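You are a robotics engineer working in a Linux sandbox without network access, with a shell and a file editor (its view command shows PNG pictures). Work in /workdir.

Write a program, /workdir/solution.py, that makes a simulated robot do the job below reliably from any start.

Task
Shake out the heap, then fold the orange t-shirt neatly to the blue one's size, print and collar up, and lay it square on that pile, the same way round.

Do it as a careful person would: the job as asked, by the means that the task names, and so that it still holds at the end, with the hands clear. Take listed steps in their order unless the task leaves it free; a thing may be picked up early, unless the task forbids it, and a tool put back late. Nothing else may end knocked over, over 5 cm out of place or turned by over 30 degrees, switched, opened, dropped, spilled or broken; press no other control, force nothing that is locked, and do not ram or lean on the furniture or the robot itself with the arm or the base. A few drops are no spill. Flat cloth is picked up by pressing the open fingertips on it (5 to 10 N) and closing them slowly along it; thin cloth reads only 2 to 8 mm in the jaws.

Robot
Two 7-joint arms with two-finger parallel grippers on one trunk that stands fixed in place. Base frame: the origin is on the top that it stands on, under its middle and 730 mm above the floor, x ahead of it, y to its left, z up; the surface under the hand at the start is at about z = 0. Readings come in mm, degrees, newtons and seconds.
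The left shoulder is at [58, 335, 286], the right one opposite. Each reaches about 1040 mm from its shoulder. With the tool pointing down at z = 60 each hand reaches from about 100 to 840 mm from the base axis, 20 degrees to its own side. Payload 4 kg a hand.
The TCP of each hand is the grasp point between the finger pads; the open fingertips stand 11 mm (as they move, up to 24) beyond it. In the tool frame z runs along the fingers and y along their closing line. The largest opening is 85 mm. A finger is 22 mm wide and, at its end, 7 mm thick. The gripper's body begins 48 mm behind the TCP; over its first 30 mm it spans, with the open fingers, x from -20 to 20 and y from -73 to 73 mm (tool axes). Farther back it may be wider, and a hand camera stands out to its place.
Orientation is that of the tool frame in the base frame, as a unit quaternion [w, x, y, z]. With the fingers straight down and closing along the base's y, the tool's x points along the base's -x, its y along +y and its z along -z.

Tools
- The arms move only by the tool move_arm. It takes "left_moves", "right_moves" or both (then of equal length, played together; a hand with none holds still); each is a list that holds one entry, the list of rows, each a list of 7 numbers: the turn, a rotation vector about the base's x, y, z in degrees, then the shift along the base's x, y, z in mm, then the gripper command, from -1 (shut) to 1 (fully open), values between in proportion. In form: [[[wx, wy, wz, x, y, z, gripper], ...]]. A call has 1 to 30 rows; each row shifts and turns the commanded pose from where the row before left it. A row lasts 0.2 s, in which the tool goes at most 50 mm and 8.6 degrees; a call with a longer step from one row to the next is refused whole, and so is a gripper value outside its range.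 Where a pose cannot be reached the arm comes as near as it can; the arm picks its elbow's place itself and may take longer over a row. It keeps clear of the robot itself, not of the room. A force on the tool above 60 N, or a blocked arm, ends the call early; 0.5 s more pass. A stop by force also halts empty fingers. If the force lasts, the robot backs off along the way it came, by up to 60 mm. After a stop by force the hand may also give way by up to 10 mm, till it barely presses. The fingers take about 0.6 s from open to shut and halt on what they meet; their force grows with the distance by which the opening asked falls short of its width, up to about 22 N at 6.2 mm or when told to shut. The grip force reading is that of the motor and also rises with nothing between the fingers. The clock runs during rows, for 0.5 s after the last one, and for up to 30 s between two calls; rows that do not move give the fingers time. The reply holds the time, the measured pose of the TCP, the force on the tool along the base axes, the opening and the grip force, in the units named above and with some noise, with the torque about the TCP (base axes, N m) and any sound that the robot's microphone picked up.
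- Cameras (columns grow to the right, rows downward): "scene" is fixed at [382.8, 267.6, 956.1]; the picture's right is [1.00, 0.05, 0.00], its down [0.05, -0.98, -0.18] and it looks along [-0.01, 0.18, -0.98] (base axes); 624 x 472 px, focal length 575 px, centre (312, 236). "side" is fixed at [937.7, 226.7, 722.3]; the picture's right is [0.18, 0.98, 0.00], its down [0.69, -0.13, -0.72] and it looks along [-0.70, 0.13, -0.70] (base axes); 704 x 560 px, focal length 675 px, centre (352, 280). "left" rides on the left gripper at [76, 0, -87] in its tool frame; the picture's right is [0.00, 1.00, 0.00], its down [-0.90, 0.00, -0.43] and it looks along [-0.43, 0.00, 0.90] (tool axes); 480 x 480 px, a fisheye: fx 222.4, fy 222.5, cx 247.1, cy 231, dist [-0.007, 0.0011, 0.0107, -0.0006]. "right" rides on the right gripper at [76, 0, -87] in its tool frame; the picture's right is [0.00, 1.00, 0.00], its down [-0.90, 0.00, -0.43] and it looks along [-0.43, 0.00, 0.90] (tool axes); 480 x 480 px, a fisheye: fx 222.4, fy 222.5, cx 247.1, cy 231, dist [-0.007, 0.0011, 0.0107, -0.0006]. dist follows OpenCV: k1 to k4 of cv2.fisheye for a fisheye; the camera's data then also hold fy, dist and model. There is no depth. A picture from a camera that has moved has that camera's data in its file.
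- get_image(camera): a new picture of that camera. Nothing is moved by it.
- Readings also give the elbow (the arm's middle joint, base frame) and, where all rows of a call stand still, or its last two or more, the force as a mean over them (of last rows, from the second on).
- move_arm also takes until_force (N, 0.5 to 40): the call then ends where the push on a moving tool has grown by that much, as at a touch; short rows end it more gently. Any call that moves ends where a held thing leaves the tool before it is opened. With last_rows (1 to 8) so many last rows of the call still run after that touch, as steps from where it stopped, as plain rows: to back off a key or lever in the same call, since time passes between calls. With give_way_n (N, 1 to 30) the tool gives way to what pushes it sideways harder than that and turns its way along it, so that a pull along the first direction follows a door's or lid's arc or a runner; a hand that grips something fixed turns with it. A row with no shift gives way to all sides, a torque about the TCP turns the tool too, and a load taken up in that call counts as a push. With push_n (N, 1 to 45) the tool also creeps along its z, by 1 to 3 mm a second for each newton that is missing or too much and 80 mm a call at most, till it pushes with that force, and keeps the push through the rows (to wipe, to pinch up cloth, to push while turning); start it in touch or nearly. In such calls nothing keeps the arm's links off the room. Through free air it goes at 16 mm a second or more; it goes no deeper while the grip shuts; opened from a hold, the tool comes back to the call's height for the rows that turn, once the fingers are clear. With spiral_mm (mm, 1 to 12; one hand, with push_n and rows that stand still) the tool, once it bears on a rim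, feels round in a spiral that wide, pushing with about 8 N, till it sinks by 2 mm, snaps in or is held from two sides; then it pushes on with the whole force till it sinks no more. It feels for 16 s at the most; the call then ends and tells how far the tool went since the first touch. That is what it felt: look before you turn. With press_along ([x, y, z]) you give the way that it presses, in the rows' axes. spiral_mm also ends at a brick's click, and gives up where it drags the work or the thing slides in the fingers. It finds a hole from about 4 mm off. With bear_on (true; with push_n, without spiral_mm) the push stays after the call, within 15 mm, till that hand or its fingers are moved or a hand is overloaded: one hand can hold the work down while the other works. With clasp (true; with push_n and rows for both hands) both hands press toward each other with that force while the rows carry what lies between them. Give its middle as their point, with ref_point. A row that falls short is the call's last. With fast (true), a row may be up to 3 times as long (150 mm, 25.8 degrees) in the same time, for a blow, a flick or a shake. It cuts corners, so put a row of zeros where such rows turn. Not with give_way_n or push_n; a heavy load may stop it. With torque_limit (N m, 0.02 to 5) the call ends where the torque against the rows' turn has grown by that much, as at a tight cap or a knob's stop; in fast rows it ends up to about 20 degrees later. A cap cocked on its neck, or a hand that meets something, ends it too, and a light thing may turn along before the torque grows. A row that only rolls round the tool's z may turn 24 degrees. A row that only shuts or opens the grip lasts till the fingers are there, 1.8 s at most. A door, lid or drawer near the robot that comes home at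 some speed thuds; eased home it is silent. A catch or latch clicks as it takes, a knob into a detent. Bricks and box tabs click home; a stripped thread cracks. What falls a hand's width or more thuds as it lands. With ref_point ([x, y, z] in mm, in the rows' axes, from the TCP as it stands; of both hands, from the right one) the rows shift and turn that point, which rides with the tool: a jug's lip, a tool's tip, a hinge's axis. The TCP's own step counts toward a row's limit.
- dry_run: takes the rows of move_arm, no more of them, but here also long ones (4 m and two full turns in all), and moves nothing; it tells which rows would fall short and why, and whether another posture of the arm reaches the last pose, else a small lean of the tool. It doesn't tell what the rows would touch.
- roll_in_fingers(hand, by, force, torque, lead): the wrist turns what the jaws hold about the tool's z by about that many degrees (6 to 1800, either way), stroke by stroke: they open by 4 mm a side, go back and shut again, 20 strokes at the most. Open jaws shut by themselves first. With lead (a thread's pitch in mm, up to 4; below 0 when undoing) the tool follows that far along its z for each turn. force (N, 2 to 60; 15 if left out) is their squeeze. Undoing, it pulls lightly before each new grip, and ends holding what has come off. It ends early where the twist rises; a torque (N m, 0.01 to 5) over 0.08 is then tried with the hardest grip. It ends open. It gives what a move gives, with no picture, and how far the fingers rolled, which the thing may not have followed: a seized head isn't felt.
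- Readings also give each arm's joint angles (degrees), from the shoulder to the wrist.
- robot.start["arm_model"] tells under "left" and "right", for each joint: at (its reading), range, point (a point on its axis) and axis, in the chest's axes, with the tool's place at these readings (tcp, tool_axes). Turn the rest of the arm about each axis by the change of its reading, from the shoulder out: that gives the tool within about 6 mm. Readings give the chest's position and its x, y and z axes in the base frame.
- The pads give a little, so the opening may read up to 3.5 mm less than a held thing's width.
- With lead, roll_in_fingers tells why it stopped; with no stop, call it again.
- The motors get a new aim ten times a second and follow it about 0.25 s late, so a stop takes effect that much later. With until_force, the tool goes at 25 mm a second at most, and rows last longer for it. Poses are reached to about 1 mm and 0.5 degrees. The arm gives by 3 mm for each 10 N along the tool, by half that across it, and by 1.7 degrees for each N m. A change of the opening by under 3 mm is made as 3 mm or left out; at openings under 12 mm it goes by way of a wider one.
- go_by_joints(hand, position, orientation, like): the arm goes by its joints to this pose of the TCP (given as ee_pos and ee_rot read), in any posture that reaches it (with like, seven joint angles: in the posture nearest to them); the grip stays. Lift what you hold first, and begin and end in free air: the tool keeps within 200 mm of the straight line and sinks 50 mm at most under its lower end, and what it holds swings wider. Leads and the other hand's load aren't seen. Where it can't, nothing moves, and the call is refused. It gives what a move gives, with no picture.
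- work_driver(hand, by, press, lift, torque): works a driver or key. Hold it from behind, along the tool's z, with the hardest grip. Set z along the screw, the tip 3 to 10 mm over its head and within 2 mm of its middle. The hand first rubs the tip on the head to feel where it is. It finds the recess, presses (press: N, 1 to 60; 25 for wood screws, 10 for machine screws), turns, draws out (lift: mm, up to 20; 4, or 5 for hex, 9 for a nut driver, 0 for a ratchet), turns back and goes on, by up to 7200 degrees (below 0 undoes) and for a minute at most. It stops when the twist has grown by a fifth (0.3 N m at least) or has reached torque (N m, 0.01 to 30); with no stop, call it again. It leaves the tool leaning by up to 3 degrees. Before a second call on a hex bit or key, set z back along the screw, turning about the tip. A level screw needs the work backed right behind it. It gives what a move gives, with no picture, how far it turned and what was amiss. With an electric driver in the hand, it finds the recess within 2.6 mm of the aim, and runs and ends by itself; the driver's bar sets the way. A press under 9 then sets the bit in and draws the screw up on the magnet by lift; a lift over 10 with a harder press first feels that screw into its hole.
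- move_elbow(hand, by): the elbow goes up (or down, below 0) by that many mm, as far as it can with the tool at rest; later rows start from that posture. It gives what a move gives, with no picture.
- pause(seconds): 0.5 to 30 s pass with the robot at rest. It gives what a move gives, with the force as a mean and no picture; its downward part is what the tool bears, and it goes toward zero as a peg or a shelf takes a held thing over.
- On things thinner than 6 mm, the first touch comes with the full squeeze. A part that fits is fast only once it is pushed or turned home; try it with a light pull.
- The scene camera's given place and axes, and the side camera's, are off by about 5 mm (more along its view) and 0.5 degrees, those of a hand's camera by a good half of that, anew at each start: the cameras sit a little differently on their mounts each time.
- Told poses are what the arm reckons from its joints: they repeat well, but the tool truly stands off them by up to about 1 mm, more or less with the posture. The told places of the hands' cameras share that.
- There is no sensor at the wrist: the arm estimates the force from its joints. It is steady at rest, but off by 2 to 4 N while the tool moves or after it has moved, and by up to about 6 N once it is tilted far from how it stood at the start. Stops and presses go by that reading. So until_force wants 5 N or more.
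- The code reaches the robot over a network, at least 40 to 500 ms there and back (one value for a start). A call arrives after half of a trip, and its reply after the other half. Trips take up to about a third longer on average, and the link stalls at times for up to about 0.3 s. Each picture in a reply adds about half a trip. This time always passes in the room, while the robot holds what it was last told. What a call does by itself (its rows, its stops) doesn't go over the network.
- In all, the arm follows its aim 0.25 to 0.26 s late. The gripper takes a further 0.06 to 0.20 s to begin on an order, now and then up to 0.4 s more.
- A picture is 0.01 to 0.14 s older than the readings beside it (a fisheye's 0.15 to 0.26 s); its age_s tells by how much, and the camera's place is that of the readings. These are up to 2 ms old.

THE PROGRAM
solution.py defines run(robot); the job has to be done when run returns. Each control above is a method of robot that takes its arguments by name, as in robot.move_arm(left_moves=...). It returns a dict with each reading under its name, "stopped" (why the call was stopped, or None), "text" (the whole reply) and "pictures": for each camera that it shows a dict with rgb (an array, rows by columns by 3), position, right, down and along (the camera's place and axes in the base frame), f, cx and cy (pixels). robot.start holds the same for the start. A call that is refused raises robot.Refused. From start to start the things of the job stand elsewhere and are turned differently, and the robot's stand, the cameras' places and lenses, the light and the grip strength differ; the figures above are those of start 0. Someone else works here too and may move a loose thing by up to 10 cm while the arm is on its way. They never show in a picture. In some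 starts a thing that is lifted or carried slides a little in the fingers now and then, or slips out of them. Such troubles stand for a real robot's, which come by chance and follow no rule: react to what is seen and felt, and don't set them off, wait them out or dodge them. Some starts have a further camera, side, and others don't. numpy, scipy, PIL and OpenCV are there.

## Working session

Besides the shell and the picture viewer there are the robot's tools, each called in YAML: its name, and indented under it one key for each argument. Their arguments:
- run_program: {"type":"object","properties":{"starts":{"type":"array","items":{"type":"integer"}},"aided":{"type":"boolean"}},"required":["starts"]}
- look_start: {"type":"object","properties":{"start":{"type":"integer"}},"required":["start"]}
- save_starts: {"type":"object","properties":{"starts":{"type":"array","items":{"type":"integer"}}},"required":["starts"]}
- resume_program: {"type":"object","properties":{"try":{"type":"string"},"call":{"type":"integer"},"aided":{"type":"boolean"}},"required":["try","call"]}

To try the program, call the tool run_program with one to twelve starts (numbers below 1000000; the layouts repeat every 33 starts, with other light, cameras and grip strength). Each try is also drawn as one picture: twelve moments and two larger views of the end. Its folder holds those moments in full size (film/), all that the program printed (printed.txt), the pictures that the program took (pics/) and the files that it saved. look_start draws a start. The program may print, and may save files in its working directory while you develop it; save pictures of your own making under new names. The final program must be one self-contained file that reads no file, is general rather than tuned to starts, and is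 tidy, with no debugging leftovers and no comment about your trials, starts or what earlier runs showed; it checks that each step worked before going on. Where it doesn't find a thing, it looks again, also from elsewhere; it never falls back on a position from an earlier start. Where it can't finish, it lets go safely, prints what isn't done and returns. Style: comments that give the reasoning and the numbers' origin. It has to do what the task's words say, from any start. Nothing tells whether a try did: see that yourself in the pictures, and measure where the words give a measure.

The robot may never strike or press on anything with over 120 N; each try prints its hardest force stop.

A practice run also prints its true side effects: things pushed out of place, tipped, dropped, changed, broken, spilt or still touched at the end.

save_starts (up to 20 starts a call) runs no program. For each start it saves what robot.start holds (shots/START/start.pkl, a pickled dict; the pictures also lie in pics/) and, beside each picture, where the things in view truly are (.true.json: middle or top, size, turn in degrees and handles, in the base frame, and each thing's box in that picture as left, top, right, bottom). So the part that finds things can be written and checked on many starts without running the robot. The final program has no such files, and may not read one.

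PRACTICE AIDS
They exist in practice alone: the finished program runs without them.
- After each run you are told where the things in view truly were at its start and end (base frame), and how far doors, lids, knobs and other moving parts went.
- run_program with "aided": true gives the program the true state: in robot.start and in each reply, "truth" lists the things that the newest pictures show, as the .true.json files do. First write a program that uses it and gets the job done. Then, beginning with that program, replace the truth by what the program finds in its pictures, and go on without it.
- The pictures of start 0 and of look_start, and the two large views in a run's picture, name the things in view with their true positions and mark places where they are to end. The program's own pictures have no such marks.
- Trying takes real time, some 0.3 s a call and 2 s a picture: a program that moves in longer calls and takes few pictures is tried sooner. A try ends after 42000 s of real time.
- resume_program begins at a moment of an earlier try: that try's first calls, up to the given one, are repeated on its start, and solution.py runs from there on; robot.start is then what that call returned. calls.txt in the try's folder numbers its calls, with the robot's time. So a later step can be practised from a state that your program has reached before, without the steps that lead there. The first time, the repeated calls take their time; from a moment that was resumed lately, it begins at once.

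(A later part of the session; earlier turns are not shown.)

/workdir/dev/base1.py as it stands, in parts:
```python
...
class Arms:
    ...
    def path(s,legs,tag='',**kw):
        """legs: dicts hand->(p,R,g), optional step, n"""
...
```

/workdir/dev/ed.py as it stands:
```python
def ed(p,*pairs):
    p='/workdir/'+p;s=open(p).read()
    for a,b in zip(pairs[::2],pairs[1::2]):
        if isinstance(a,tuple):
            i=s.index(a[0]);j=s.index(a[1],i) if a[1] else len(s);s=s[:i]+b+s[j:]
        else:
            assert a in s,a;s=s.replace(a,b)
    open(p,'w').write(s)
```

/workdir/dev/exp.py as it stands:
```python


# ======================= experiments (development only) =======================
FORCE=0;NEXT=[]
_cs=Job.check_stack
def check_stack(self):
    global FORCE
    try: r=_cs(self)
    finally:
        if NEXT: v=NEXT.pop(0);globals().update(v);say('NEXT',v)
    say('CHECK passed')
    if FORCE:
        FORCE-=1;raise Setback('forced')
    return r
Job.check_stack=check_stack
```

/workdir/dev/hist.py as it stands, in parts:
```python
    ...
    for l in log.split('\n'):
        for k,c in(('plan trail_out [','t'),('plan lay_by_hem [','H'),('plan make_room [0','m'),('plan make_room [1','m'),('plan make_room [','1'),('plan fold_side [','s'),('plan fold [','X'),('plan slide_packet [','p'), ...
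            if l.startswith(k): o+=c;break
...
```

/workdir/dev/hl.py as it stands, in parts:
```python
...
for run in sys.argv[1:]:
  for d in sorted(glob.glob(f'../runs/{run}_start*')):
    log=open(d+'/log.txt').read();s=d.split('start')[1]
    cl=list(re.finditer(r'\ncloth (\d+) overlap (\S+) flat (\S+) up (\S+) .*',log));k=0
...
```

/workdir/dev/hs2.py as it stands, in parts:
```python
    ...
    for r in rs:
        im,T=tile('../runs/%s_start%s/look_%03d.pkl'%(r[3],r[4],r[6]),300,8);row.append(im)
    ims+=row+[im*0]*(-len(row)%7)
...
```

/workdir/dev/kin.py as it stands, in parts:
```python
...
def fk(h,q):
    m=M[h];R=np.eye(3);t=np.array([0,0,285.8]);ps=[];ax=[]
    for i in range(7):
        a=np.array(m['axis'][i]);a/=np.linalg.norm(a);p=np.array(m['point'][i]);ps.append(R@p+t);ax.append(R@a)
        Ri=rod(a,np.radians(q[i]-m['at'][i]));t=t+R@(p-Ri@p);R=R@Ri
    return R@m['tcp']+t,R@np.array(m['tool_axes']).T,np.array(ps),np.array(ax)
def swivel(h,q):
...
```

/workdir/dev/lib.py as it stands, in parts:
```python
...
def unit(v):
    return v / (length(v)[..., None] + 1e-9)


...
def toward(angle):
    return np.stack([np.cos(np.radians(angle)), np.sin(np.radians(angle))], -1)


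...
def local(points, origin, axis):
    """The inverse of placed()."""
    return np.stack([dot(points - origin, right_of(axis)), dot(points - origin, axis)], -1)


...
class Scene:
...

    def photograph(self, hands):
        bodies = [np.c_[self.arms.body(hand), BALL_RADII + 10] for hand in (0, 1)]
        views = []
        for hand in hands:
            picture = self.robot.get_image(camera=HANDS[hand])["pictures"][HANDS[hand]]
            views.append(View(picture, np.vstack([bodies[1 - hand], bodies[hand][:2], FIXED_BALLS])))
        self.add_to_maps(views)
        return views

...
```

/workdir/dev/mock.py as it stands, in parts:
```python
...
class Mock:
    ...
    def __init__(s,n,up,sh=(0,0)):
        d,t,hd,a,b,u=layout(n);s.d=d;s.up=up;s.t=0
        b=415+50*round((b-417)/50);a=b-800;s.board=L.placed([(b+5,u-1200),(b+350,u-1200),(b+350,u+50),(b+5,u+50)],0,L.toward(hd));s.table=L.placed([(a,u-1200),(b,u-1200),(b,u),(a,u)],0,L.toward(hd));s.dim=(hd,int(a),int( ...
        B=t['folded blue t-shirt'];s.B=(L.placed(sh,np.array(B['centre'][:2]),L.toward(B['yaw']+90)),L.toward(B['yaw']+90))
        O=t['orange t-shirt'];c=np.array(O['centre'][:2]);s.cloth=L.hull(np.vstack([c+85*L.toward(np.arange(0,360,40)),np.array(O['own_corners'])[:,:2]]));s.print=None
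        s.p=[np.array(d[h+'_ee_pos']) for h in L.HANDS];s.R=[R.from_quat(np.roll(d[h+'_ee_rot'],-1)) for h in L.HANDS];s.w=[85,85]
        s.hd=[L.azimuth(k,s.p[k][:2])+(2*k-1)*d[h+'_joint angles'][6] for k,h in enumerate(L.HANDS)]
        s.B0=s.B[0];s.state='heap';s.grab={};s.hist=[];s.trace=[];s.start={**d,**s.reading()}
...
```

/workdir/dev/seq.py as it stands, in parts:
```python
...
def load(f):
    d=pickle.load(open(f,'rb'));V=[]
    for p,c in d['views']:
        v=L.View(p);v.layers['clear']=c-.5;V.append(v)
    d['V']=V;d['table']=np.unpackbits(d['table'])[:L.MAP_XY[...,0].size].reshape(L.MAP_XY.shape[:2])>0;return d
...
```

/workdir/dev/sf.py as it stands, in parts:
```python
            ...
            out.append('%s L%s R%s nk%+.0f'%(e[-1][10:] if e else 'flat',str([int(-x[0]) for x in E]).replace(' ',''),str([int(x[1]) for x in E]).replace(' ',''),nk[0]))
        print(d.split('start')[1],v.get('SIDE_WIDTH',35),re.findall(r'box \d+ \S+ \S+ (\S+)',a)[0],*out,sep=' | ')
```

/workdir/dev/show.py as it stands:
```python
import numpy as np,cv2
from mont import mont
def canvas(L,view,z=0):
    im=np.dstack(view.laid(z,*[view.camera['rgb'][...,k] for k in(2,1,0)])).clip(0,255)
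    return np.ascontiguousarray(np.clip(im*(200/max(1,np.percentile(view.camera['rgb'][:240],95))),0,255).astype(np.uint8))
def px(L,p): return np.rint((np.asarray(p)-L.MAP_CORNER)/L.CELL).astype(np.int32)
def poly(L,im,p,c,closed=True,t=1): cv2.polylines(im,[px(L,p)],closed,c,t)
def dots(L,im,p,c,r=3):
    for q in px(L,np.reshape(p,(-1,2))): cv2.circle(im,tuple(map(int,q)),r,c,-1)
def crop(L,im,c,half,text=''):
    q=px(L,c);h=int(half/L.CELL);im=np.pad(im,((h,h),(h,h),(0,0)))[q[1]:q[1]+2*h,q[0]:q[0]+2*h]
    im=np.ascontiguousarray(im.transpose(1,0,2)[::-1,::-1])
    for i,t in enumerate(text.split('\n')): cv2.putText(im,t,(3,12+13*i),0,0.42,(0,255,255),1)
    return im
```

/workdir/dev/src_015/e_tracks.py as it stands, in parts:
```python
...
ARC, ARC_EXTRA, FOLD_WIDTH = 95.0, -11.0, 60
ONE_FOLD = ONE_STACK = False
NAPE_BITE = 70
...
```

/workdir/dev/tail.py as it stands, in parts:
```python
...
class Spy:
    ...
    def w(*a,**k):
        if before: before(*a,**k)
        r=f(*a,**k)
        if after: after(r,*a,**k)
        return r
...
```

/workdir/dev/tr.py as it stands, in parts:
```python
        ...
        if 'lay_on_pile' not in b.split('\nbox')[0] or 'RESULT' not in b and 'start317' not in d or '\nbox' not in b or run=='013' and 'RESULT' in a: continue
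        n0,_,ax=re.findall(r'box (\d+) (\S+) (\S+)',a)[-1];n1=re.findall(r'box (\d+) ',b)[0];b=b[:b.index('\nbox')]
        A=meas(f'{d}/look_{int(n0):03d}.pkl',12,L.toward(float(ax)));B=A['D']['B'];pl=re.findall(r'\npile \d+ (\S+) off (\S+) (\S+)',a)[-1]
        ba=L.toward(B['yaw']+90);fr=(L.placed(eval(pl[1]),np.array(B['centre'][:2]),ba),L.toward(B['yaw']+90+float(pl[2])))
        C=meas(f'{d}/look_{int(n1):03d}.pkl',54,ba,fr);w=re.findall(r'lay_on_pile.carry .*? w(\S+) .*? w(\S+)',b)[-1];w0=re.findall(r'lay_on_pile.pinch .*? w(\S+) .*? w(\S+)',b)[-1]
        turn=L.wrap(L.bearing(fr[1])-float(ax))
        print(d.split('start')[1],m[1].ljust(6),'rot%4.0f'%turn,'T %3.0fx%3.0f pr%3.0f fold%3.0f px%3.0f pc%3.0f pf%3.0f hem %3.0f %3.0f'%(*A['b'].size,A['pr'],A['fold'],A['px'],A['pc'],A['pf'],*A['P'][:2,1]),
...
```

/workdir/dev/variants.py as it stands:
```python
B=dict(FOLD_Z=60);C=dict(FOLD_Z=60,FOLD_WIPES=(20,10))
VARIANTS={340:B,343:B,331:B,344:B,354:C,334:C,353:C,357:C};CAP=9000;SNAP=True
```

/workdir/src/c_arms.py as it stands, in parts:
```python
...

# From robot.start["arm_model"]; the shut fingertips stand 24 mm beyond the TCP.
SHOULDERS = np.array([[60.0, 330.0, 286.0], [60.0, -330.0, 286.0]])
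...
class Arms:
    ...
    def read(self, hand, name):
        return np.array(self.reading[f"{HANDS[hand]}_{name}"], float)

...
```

```bash
cd /workdir/dev; cat > ln.py <<'EOF'
# ln.py run... : each lay on the pile: packet before, bite, leans at release, outcome
import sys,glob,re,pickle,numpy as np,lib as L
from scipy.spatial.transform import Rotation as R
M=pickle.load(open('../shots/0/start.pkl','rb'))['arm_model']
def fk(h,q):
    m=M[h];Q=R.identity();js=m['joints'] if 'joints' in m else m
    for j,a in zip(js,q): Q=Q*R.from_rotvec(np.array(j['axis'])*(a-j['at']),degrees=True)
    return Q.apply(np.array(m['tool_axes']))
for run in sys.argv[1:]:
  for d in sorted(glob.glob(f'../runs/{run}_start*')):
    log=open(d+'/log.txt').read();v=eval(log.split('\n')[0][8:])
    if v.get('ONE_STACK'):continue
    for m in re.finditer(r'lay_on_pile.release .*',log):
        a,b=log[:m.start()],log[m.end():]
        if '\nbox' not in b: continue
        b=b[:b.index('\n',b.index('\nbox')+1)];n=re.findall(r'box (\d+)',b)[-1];k=pickle.load(open(d+'/look_%03d.pkl'%int(n),'rb'));T,B=k['T'],k['B']
        ax=L.toward(B['yaw']+90);c=np.array(B['centre'][:2]);qs=re.findall(r'lay_on_pile.carry .*\n +#q (\S+) (\S+)',a)[-1]
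        le=[np.degrees(np.arcsin(L.local(fk(h,eval(q))[2][:2],0,ax))) for h,q in zip(L.HANDS,qs)]
        s0=eval(re.findall(r'box \d+ \S+ \S+ (\S+)',a[:a.rindex('plan stack [')].rsplit('\npile',1)[0].rsplit('photograph',2)[0])[-1]) if 0 else None
        i=a.rindex('plan stack [');bx=[x for x in re.findall(r'box (\d+) \S+ \S+ (\S+)',a[:i])];k0=pickle.load(open(d+'/look_%03d.pkl'%int(bx[-1][0]),'rb'))['T']
        oc=np.array(k0['own_corners'])[:,:2];ne=np.array(k0['neck'][:2]);ax0=L.unit(ne-k0['centre'][:2])
        wid=re.findall(r'touch_down .*? w(\S+) .*? w(\S+)',a)[-1];g=re.findall(r'lay_on_pile.carry .*? w(\S+) .*? w(\S+)',a)[-1]
        C=L.local(np.array(T['corners'])[:,:2],c,ax);nk=L.local(np.array(T['neck'][:2]),c,ax);hm=L.local(np.array(T['own_corners'])[:2,:2],c,ax)
        print(run[1:],d.split('start')[1],'len0',bx[-1][1],'over',np.rint((ne-oc[:2])@ax0).astype(int),'open',wid[0][:2],'grip',*g,'lean fwd',np.rint([le[0][1],le[1][1]]).astype(int),'-> top',int(T['top_z']),re.findall(r'box \d+ \S+ \S+ (\S+)',b)[-1],'neck',int(nk[1]),T['neck'][2],'hem',hm[:,1].astype(int),'corn',np.sort(C[:,1]).astype(int))
EOF
OMP_NUM_THREADS=1 python3 ln.py 014 015 016 2>&1 | cut -c1-190
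```

```text
Traceback (most recent call last):
  File "/workdir/dev/ln.py", line 18, in <module>
    le=[np.degrees(np.arcsin(L.local(fk(h,eval(q))[2][:2],0,ax))) for h,q in zip(L.HANDS,qs)]
                                     ~~^^^^^^^^^^^
  File "/workdir/dev/ln.py", line 7, in fk
    for j,a in zip(js,q): Q=Q*R.from_rotvec(np.array(j['axis'])*(a-j['at']),degrees=True)
                                                     ~^^^^^^^^
TypeError: string indices must be integers, not 'str'
```

```bash
cd /workdir/dev; python3 -c "
import pickle
print(str(pickle.load(open('../shots/0/start.pkl','rb'))['arm_model']['left'])[:900])"
```

```text
{'at': [-22.45, 22.67, 24.24, 78.52, -9.24, 80.79, -133.51], 'range': [[-175.0, 175.0], [-126.0, 126.0], [-175.0, 175.0], [2.0, 145.0], [-175.0, 175.0], [-117.0, 117.0], [-175.0, 175.0]], 'point': [[60.0, 330.0, -128.3], [57.9, 335.0, 0.0], [130.5, 371.8, 194.2], [209.9, 398.3, 387.3], [355.9, 543.1, 352.8], [428.0, 618.8, 335.7], [428.1, 618.6, 168.3]], 'axis': [[0.0, 0.0, -1.0], [-0.3818, 0.9242, 0.0], [0.3562, 0.1472, 0.9227], [-0.6983, 0.6981, 0.1582], [0.6794, 0.716, -0.1607], [-0.7254, 0.6883, -0.0002], [-0.0003, -0.0007, -1.0]], 'slides': [False, False, False, False, False, False, False], 'tcp': [428.0, 618.5, 26.2], 'tool_axes': [[-1.0, -0.0003, 0.0003], [-0.0003, 1.0, -0.0007], [-0.0003, -0.0007, -1.0]]}
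```

```bash
cd /workdir/dev; python3 - <<'EOF'
import sys;sys.path.insert(0,'.')
from ed import ed
ed('dev/ln.py',"for j,a in zip(js,q): Q=Q*R.from_rotvec(np.array(j['axis'])*(a-j['at']),degrees=True)","for x,a0,a in zip(m['axis'],m['at'],q): Q=Q*R.from_rotvec(np.array(x)*(a-a0),degrees=True)")
EOF
OMP_NUM_THREADS=1 python3 ln.py 014 015 016 2>&1 | cut -c1-190
```

```text
14 270 len0 [187,224] over [41 46] open 76 grip 8.4 8.4 lean fwd [-18  -1] -> top 85 [186,207] neck 83 43.0 hem [67 63] corn [-105 -102   74   93]
14 270 len0 [176,220] over [42 40] open 76 grip 8.4 8.7 lean fwd [-21  -1] -> top 84 [175,217] neck 98 43.0 hem [59 62] corn [-106 -100   98  101]
14 271 len0 [171,225] over [37 45] open 81 grip 8.3 6.0 lean fwd [29 29] -> top 82 [175,216] neck 79 43.0 hem [55 51] corn [-120 -107   89  101]
14 275 len0 [198,218] over [39 56] open 71 grip 7.7 6.0 lean fwd [  0 -32] -> top 101 [203,220] neck 102 43.0 hem [56 17] corn [-97 -96  87  93]
14 275 len0 [189,216] over [32 43] open 71 grip 6.5 6.5 lean fwd [  0 -33] -> top 77 [196,221] neck 100 43.0 hem [61 61] corn [-108  -98   91   98]
14 281 len0 [177,228] over [49 41] open 80 grip 8.4 7.6 lean fwd [ 6 -8] -> top 80 [181,220] neck 93 43.0 hem [57 64] corn [-122 -104   84   96]
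14 283 len0 [179,224] over [51 43] open 76 grip 8.7 9.1 lean fwd [-17  -1] -> top 80 [176,217] neck 94 43.0 hem [62 59] corn [-115  -99   89   92]
14 283 len0 [188,223] over [61 52] open 76 grip 6.8 7.2 lean fwd [-17  29] -> top 83 [192,215] neck 83 43.0 hem [32 46] corn [-116 -102   78   93]
14 285 len0 [172,226] over [51 57] open 80 grip 8.8 9.5 lean fwd [ 0 -1] -> top 82 [173,209] neck 88 43.0 hem [60 58] corn [-107 -103   90   92]
14 290 len0 [205,212] over [43 36] open 66 grip 7.6 6.0 lean fwd [ 0 -3] -> top 85 [212,210] neck 88 43.0 hem [58 63] corn [-105 -105   77   87]
14 292 len0 [200,225] over [31 32] open 80 grip 7.1 8.3 lean fwd [29 27] -> top 86 [203,200] neck 78 49.0 hem [74 83] corn [-105  -89   79   82]
14 294 len0 [172,216] over [39 54] open 70 grip 8.0 7.2 lean fwd [11  0] -> top 84 [176,219] neck 94 46.0 hem [53 45] corn [-118 -101   84   96]
14 294 len0 [171,220] over [46 48] open 76 grip 6.8 8.0 lean fwd [11  0] -> top 80 [176,214] neck 96 43.0 hem [49 54] corn [-109 -102   83   89]
15 300 len0 [176,215] over [21 26] open 70 grip 7.6 8.8 lean fwd [30 13] -> top 74 [200,210] neck 100 46.0 hem [87 91] corn [-99 -92  84 102]
15 303 len0 [179,217] over [21 26] open 70 grip 7.2 7.9 lean fwd [-21   0] -> top 76 [186,217] neck 98 43.0 hem [89 86] corn [-101  -99   99  104]
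15 306 len0 [176,215] over [32 15] open 70 grip 6.5 6.8 lean fwd [1 0] -> top 76 [199,214] neck 96 43.0 hem [78 81] corn [-107  -99   81   99]
15 315 len0 [175,214] over [ -6 -18] open 75 grip 8.0 7.2 lean fwd [0 0] -> top 91 [187,209] neck 96 47.0 hem [82 83] corn [-112 -103   83   96]
15 317 len0 [176,215] over [6 5] open 61 grip 7.4 9.0 lean fwd [29 29] -> top 93 [211,199] neck 101 56.0 hem [112 103] corn [-86 -84 103 108]
15 318 len0 [173,212] over [12 10] open 61 grip 7.3 7.3 lean fwd [0 0] -> top 75 [185,213] neck 103 43.0 hem [91 85] corn [-99 -91  89 102]
15 322 len0 [175,215] over [22 35] open 71 grip 9.0 8.0 lean fwd [ -1 -15] -> top 84 [185,212] neck 96 43.0 hem [83 79] corn [-107  -88   95  106]
16 331 len0 [175,215] over [63 69] open 85 grip 7.3 7.9 lean fwd [ -1 -37] -> top 91 [186,214] neck 62 46.0 hem [54 24] corn [-122 -102   81   94]
16 334 len0 [176,217] over [52 37] open 79 grip 8.4 8.4 lean fwd [ -1 -29] -> top 85 [187,215] neck 72 43.0 hem [59 77] corn [-118  -94   89  109]
16 340 len0 [180,221] over [60 75] open 85 grip 8.8 8.4 lean fwd [-17  -1] -> top 87 [208,200] neck 72 44.0 hem [61 47] corn [-110 -100   64   80]
16 342 len0 [175,214] over [29 37] open 76 grip 6.0 7.7 lean fwd [  0 -12] -> top 86 [201,215] neck 83 43.0 hem [73 53] corn [-112 -105   84  107]
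16 343 len0 [176,217] over [61 68] open 86 grip 7.1 7.1 lean fwd [  0 -29] -> top 84 [210,217] neck 72 43.0 hem [29  4] corn [-121  -85   86   89]
16 344 len0 [172,212] over [35 39] open 76 grip 8.2 9.4 lean fwd [ 0 -1] -> top 86 [201,206] neck 85 43.0 hem [74 73] corn [-101  -97   90   93]
16 344 len0 [172,213] over [53 51] open 85 grip 10.1 9.8 lean fwd [-1  0] -> top 82 [187,210] neck 95 43.0 hem [65 68] corn [-103 -102   88   94]
16 345 len0 [179,217] over [43 30] open 80 grip 6.5 7.1 lean fwd [-3  0] -> top 83 [204,210] neck 84 43.0 hem [62 74] corn [-112  -99   78   84]
16 345 len0 [179,217] over [25 21] open 75 grip 8.0 8.0 lean fwd [-5  0] -> top 81 [196,218] neck 86 47.0 hem [74 80] corn [-103 -103  100  103]
16 349 len0 [179,217] over [53 56] open 85 grip 8.4 9.5 lean fwd [-23   0] -> top 83 [184,219] neck 81 43.0 hem [68 57] corn [-119 -106   86   97]
16 353 len0 [174,216] over [46 40] open 85 grip 9.7 6.4 lean fwd [ -1 -23] -> top 85 [188,209] neck 98 43.0 hem [66 75] corn [-103  -95   82  102]
16 353 len0 [174,215] over [45 54] open 85 grip 8.7 9.2 lean fwd [ -1 -23] -> top 94 [187,206] neck 87 44.0 hem [71 63] corn [-114  -93   68  109]
16 354 len0 [179,216] over [56 65] open 85 grip 9.5 9.1 lean fwd [-12   0] -> top 87 [183,200] neck 85 43.0 hem [67 51] corn [-105 -103   80   83]
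16 354 len0 [179,216] over [67 62] open 85 grip 9.1 9.5 lean fwd [-12  -1] -> top 90 [190,200] neck 79 43.0 hem [54 54] corn [-108 -105   61   90]
16 357 len0 [176,217] over [67 74] open 85 grip 7.0 9.2 lean fwd [ -1 -44] -> top 89 [188,219] neck 71 43.0 hem [33 11] corn [-126 -107   59   77]
16 357 len0 [175,215] over [73 61] open 85 grip 10.0 10.0 lean fwd [  0 -44] -> top 83 [197,232] neck 92 43.0 hem [47 49] corn [-121 -109   93  101]
16 358 len0 [176,215] over [48 65] open 82 grip 6.8 7.6 lean fwd [30 23] -> top 91 [204,207] neck 81 51.0 hem [68 52] corn [-112  -86   61   80]
```

```bash
cd /workdir; cp solution.py dev/solution_016.py; cat > solution.py <<'EOF'
import time, os
def run(robot):
    print("wall", time.strftime("%H:%M:%S", time.gmtime()), os.getcwd(), os.cpu_count(), robot.start.get("time"))
EOF
for s in 353 345; do grep -E "^(1[0-9]|2[0-6]) " runs/016_start$s/log.txt | awk '{for(i=1;i<=NF;i++)if($i=="real")printf "%s:%s ",$1,$(i+1)}'; echo; done; for r in 006 007 008 009; do grep -h -A3 "def stack_plans\|def stack_track\|def packet_" dev/src_$r/*.py | grep -v "^--" | cut -c1-170 | head -5; done
```

```text
10:82 11:116 12:189 13:233 14:305 15:351 17:430 18:480 19:499 20:536 21:597 22:646 23:711 24:812 25:852 26:854 
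11:51 12:80 13:114 14:179 15:223 16:275 17:313 19:395 20:432 21:448 22:491 23:564 24:624 25:644 26:698 
```

resume_program:
  try: "016_start353"
  call: 15
  aided: true

```text
start 353: the program ran to its end; ended at 46 s after 0 calls; force stops 0; side effects: wt tee is still touched; picture: runs/017_start353/film.png
truly, at the start (base frame, mm): orange t-shirt middle [527.0, 333.0, 32.0], its own corners (two of the hem, then the upper outer ends) [[545.0, 392.0, 1.0], [525.0, 342.0, 2.0], [420.0, 338.0, 1.0], [613.0, 357.0, 1.0]], the middle of its top edge [483.0, 253.0, 4.0], 20% lying open; folded blue t-shirt middle [325.0, 499.0, 31.0], turned 150.0 degrees; folded green t-shirt middle [321.0, 499.0, 10.0], turned 148.0 degrees
truly, at the end (base frame, mm): orange t-shirt middle [397.0, 125.0, 14.0], its own corners (two of the hem, then the upper outer ends) [[459.0, -110.0, 2.0], [428.0, 100.0, 3.0], [421.0, 367.0, 18.0], [366.0, -32.0, 2.0]], the middle of its top edge [426.0, 192.0, 5.0], 42% lying open; folded blue t-shirt middle [325.0, 499.0, 31.0], turned 150.0 degrees; folded green t-shirt middle [321.0, 499.0, 10.0], turned 148.0 degrees
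wall 07:28:42 /workdir/runs/017_start353 2 46.2
```

resume_program:
  try: "016_start345"
  call: 15
  aided: true

```text
start 345: the program ran to its end; ended at 37 s after 0 calls; force stops 0; side effects: wt tee is still touched; picture: runs/018_start345/film.png
truly, at the start (base frame, mm): orange t-shirt middle [370.0, -421.0, 32.0], its own corners (two of the hem, then the upper outer ends) [[423.0, -454.0, 1.0], [380.0, -421.0, 2.0], [404.0, -319.0, 1.0], [371.0, -510.0, 1.0]], the middle of its top edge [305.0, -357.0, 4.0], 20% lying open; folded blue t-shirt middle [579.0, -203.0, 31.0], turned 50.0 degrees; folded green t-shirt middle [582.0, -197.0, 10.0], turned 47.0 degrees
truly, at the end (base frame, mm): orange t-shirt middle [299.0, 52.0, 272.0], its own corners (two of the hem, then the upper outer ends) [[332.0, 15.0, 55.0], [352.0, 30.0, 211.0], [317.0, 54.0, 539.0], [269.0, 80.0, 73.0]], the middle of its top edge [363.0, 42.0, 292.0], 9% lying open
wall 07:31:47 /workdir/runs/018_start345 2 36.9
```

```bash
ls /workdir/runs | tail -3
```

```text
016_start358
017_start353
018_start345
```

```bash
cd /workdir/dev; grep -h "^push\|^crowd\|#B" ../runs/016_start340/log.txt ../runs/016_start354/log.txt | uniq | head -14; grep -h "push_pile" ../runs/016_start340/log.txt | cut -c1-150 | head; grep -n "^cloth" ../runs/016_start349/log.txt | cut -c1-80 | awk '{printf "%s:%s/%s ",$2,$4,$NF}'; echo; grep -B6 -A3 "stands in the hands" ../runs/016_start358/log.txt | grep -v "#" | cut -c1-170; cat seq.py | head -40
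```

```text
crowded True
    #B [451,-195,31] 48.0
push -41 170 [456,-193]
    #B [451,-195,31] 48.0
    #B [584,-308,31] 50.0
crowded False
crowded True
    #B [476,-270,31] 79.0
push -10 150 [479,-270]
    #B [476,-270,31] 79.0
    #B [630,-292,31] 81.0
crowded False
plan push_pile [0] 0/0
14 push_pile_aside.push_pile [4] t 18.4 real 38 | [341,-92] z143.4 F[-1,0,1] w85.2 | [400,-494] z384.5 F[2,0,0] w45.1 
15 push_pile_aside.push_pile [23] t 32.8 real 58 | [490,-223] z16.1 F[-2,1,2] w85.2 | [400,-491] z384.7 F[3,-1,1] w45.1 
16 push_pile_aside.push_pile [5] t 34.4 real 60 | [468,-203] z144.1 F[-1,-2,-1] w85.2 | [400,-491] z384.8 F[2,-1,1] w45.1 
8:0.198/0 16:0.295/0 26:0.242/0 39:0.489/0 52:0.628/0 70:0.467/0 84:0.677/1 95:0.925/1 163:0.300/0 172:0.165/0 180:0.378/0 189:0.439/0 203:0.584/0 217:0.636/0 230:0.458/0 243:0.485/0 255:0.582/0 268:0.640/0 282:0.529/1 290:0.467/0 300:0.500/0 313:0.482/0 326:0.824/1 
84 find_orange.look [6] t 258.7 real 2192 | [246,227] z403.1 F[1,1,1] w45.1 | [219,11] z384.2 F[-1,0,1] w45.6 
box 86 [312,190] 35 [182,430] out 4 full 0.97
plan fold [10] 5/5
SETBACK something stands in the hands' way
87 finish.let_go [5] t 261.5 real 2197 | [246,227] z414.9 F[1,1,0] w45.1 | [219,11] z396.5 F[-1,1,0] w45.6 
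import sys,pickle,glob,numpy as np,lib as L
from show import *
def load(f):
    d=pickle.load(open(f,'rb'));V=[]
    for p,c in d['views']:
        v=L.View(p);v.layers['clear']=c-.5;V.append(v)
    d['V']=V;d['table']=np.unpackbits(d['table'])[:L.MAP_XY[...,0].size].reshape(L.MAP_XY.shape[:2])>0;return d
def tile(f,half=320,z=5,k=0):
    d=load(f);T=d['T'];im=canvas(L,d['V'][k],z)
    if T:
        for p,c in zip(T['own_corners']+[T['neck']],[(255,0,0),(255,255,0),(0,255,0),(0,255,255),(255,255,255)]):dots(L,im,p[:2],c,3 if half>250 else 1)
        c=T['centre'][:2]
    else:
        m=L.agreed(d['V'],'orange',5,d['table']);c=L.MAP_XY[m].mean(0) if m.any() else L.MIDDLE
    return crop(L,im,c,half,f.split('start')[1].replace('/look_',':')[:-4]+' t%d'%d['t']+(' %.2f'%T['lies_open'] if T else '')),T
if __name__=='__main__':
    run,cols,h=sys.argv[1],int(sys.argv[2]),int(sys.argv[3]);ims=[]
    for s in sys.argv[4:]:
        row=[];last=None
        for f in sorted(glob.glob(f'../runs/{run}_start{s}/look_*.pkl'))[2:]:
            im,T=tile(f);q=np.array(T['own_corners']) if T else np.random.rand(1)*1e5
            if last is not None and np.abs(q-last).max()>12:row.append(im)
            last=q
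        ims+=row+[im*0]*(-len(row)%cols)
    mont(ims,'m.png',cols,h)
```

```bash
cd /workdir; ls; wc -l src/*.py dev/exp.py dev/tail.py dev/variants.py; cat build.sh
```

```text
build.sh
dev
pics
runs
shots
solution.py
src
start0
  161 src/a_geometry.py
  218 src/b_vision.py
  374 src/c_arms.py
  209 src/d_scene.py
  227 src/e_tracks.py
  588 src/f_job.py
   15 dev/exp.py
   86 dev/tail.py
    2 dev/variants.py
 1880 total
cd /workdir; cat src/[a-f]_*.py > dev/lib.py
if [ "$1" = final ]; then cp dev/lib.py solution.py; else cat dev/lib.py dev/exp.py dev/tail.py dev/variants.py > solution.py; fi
```

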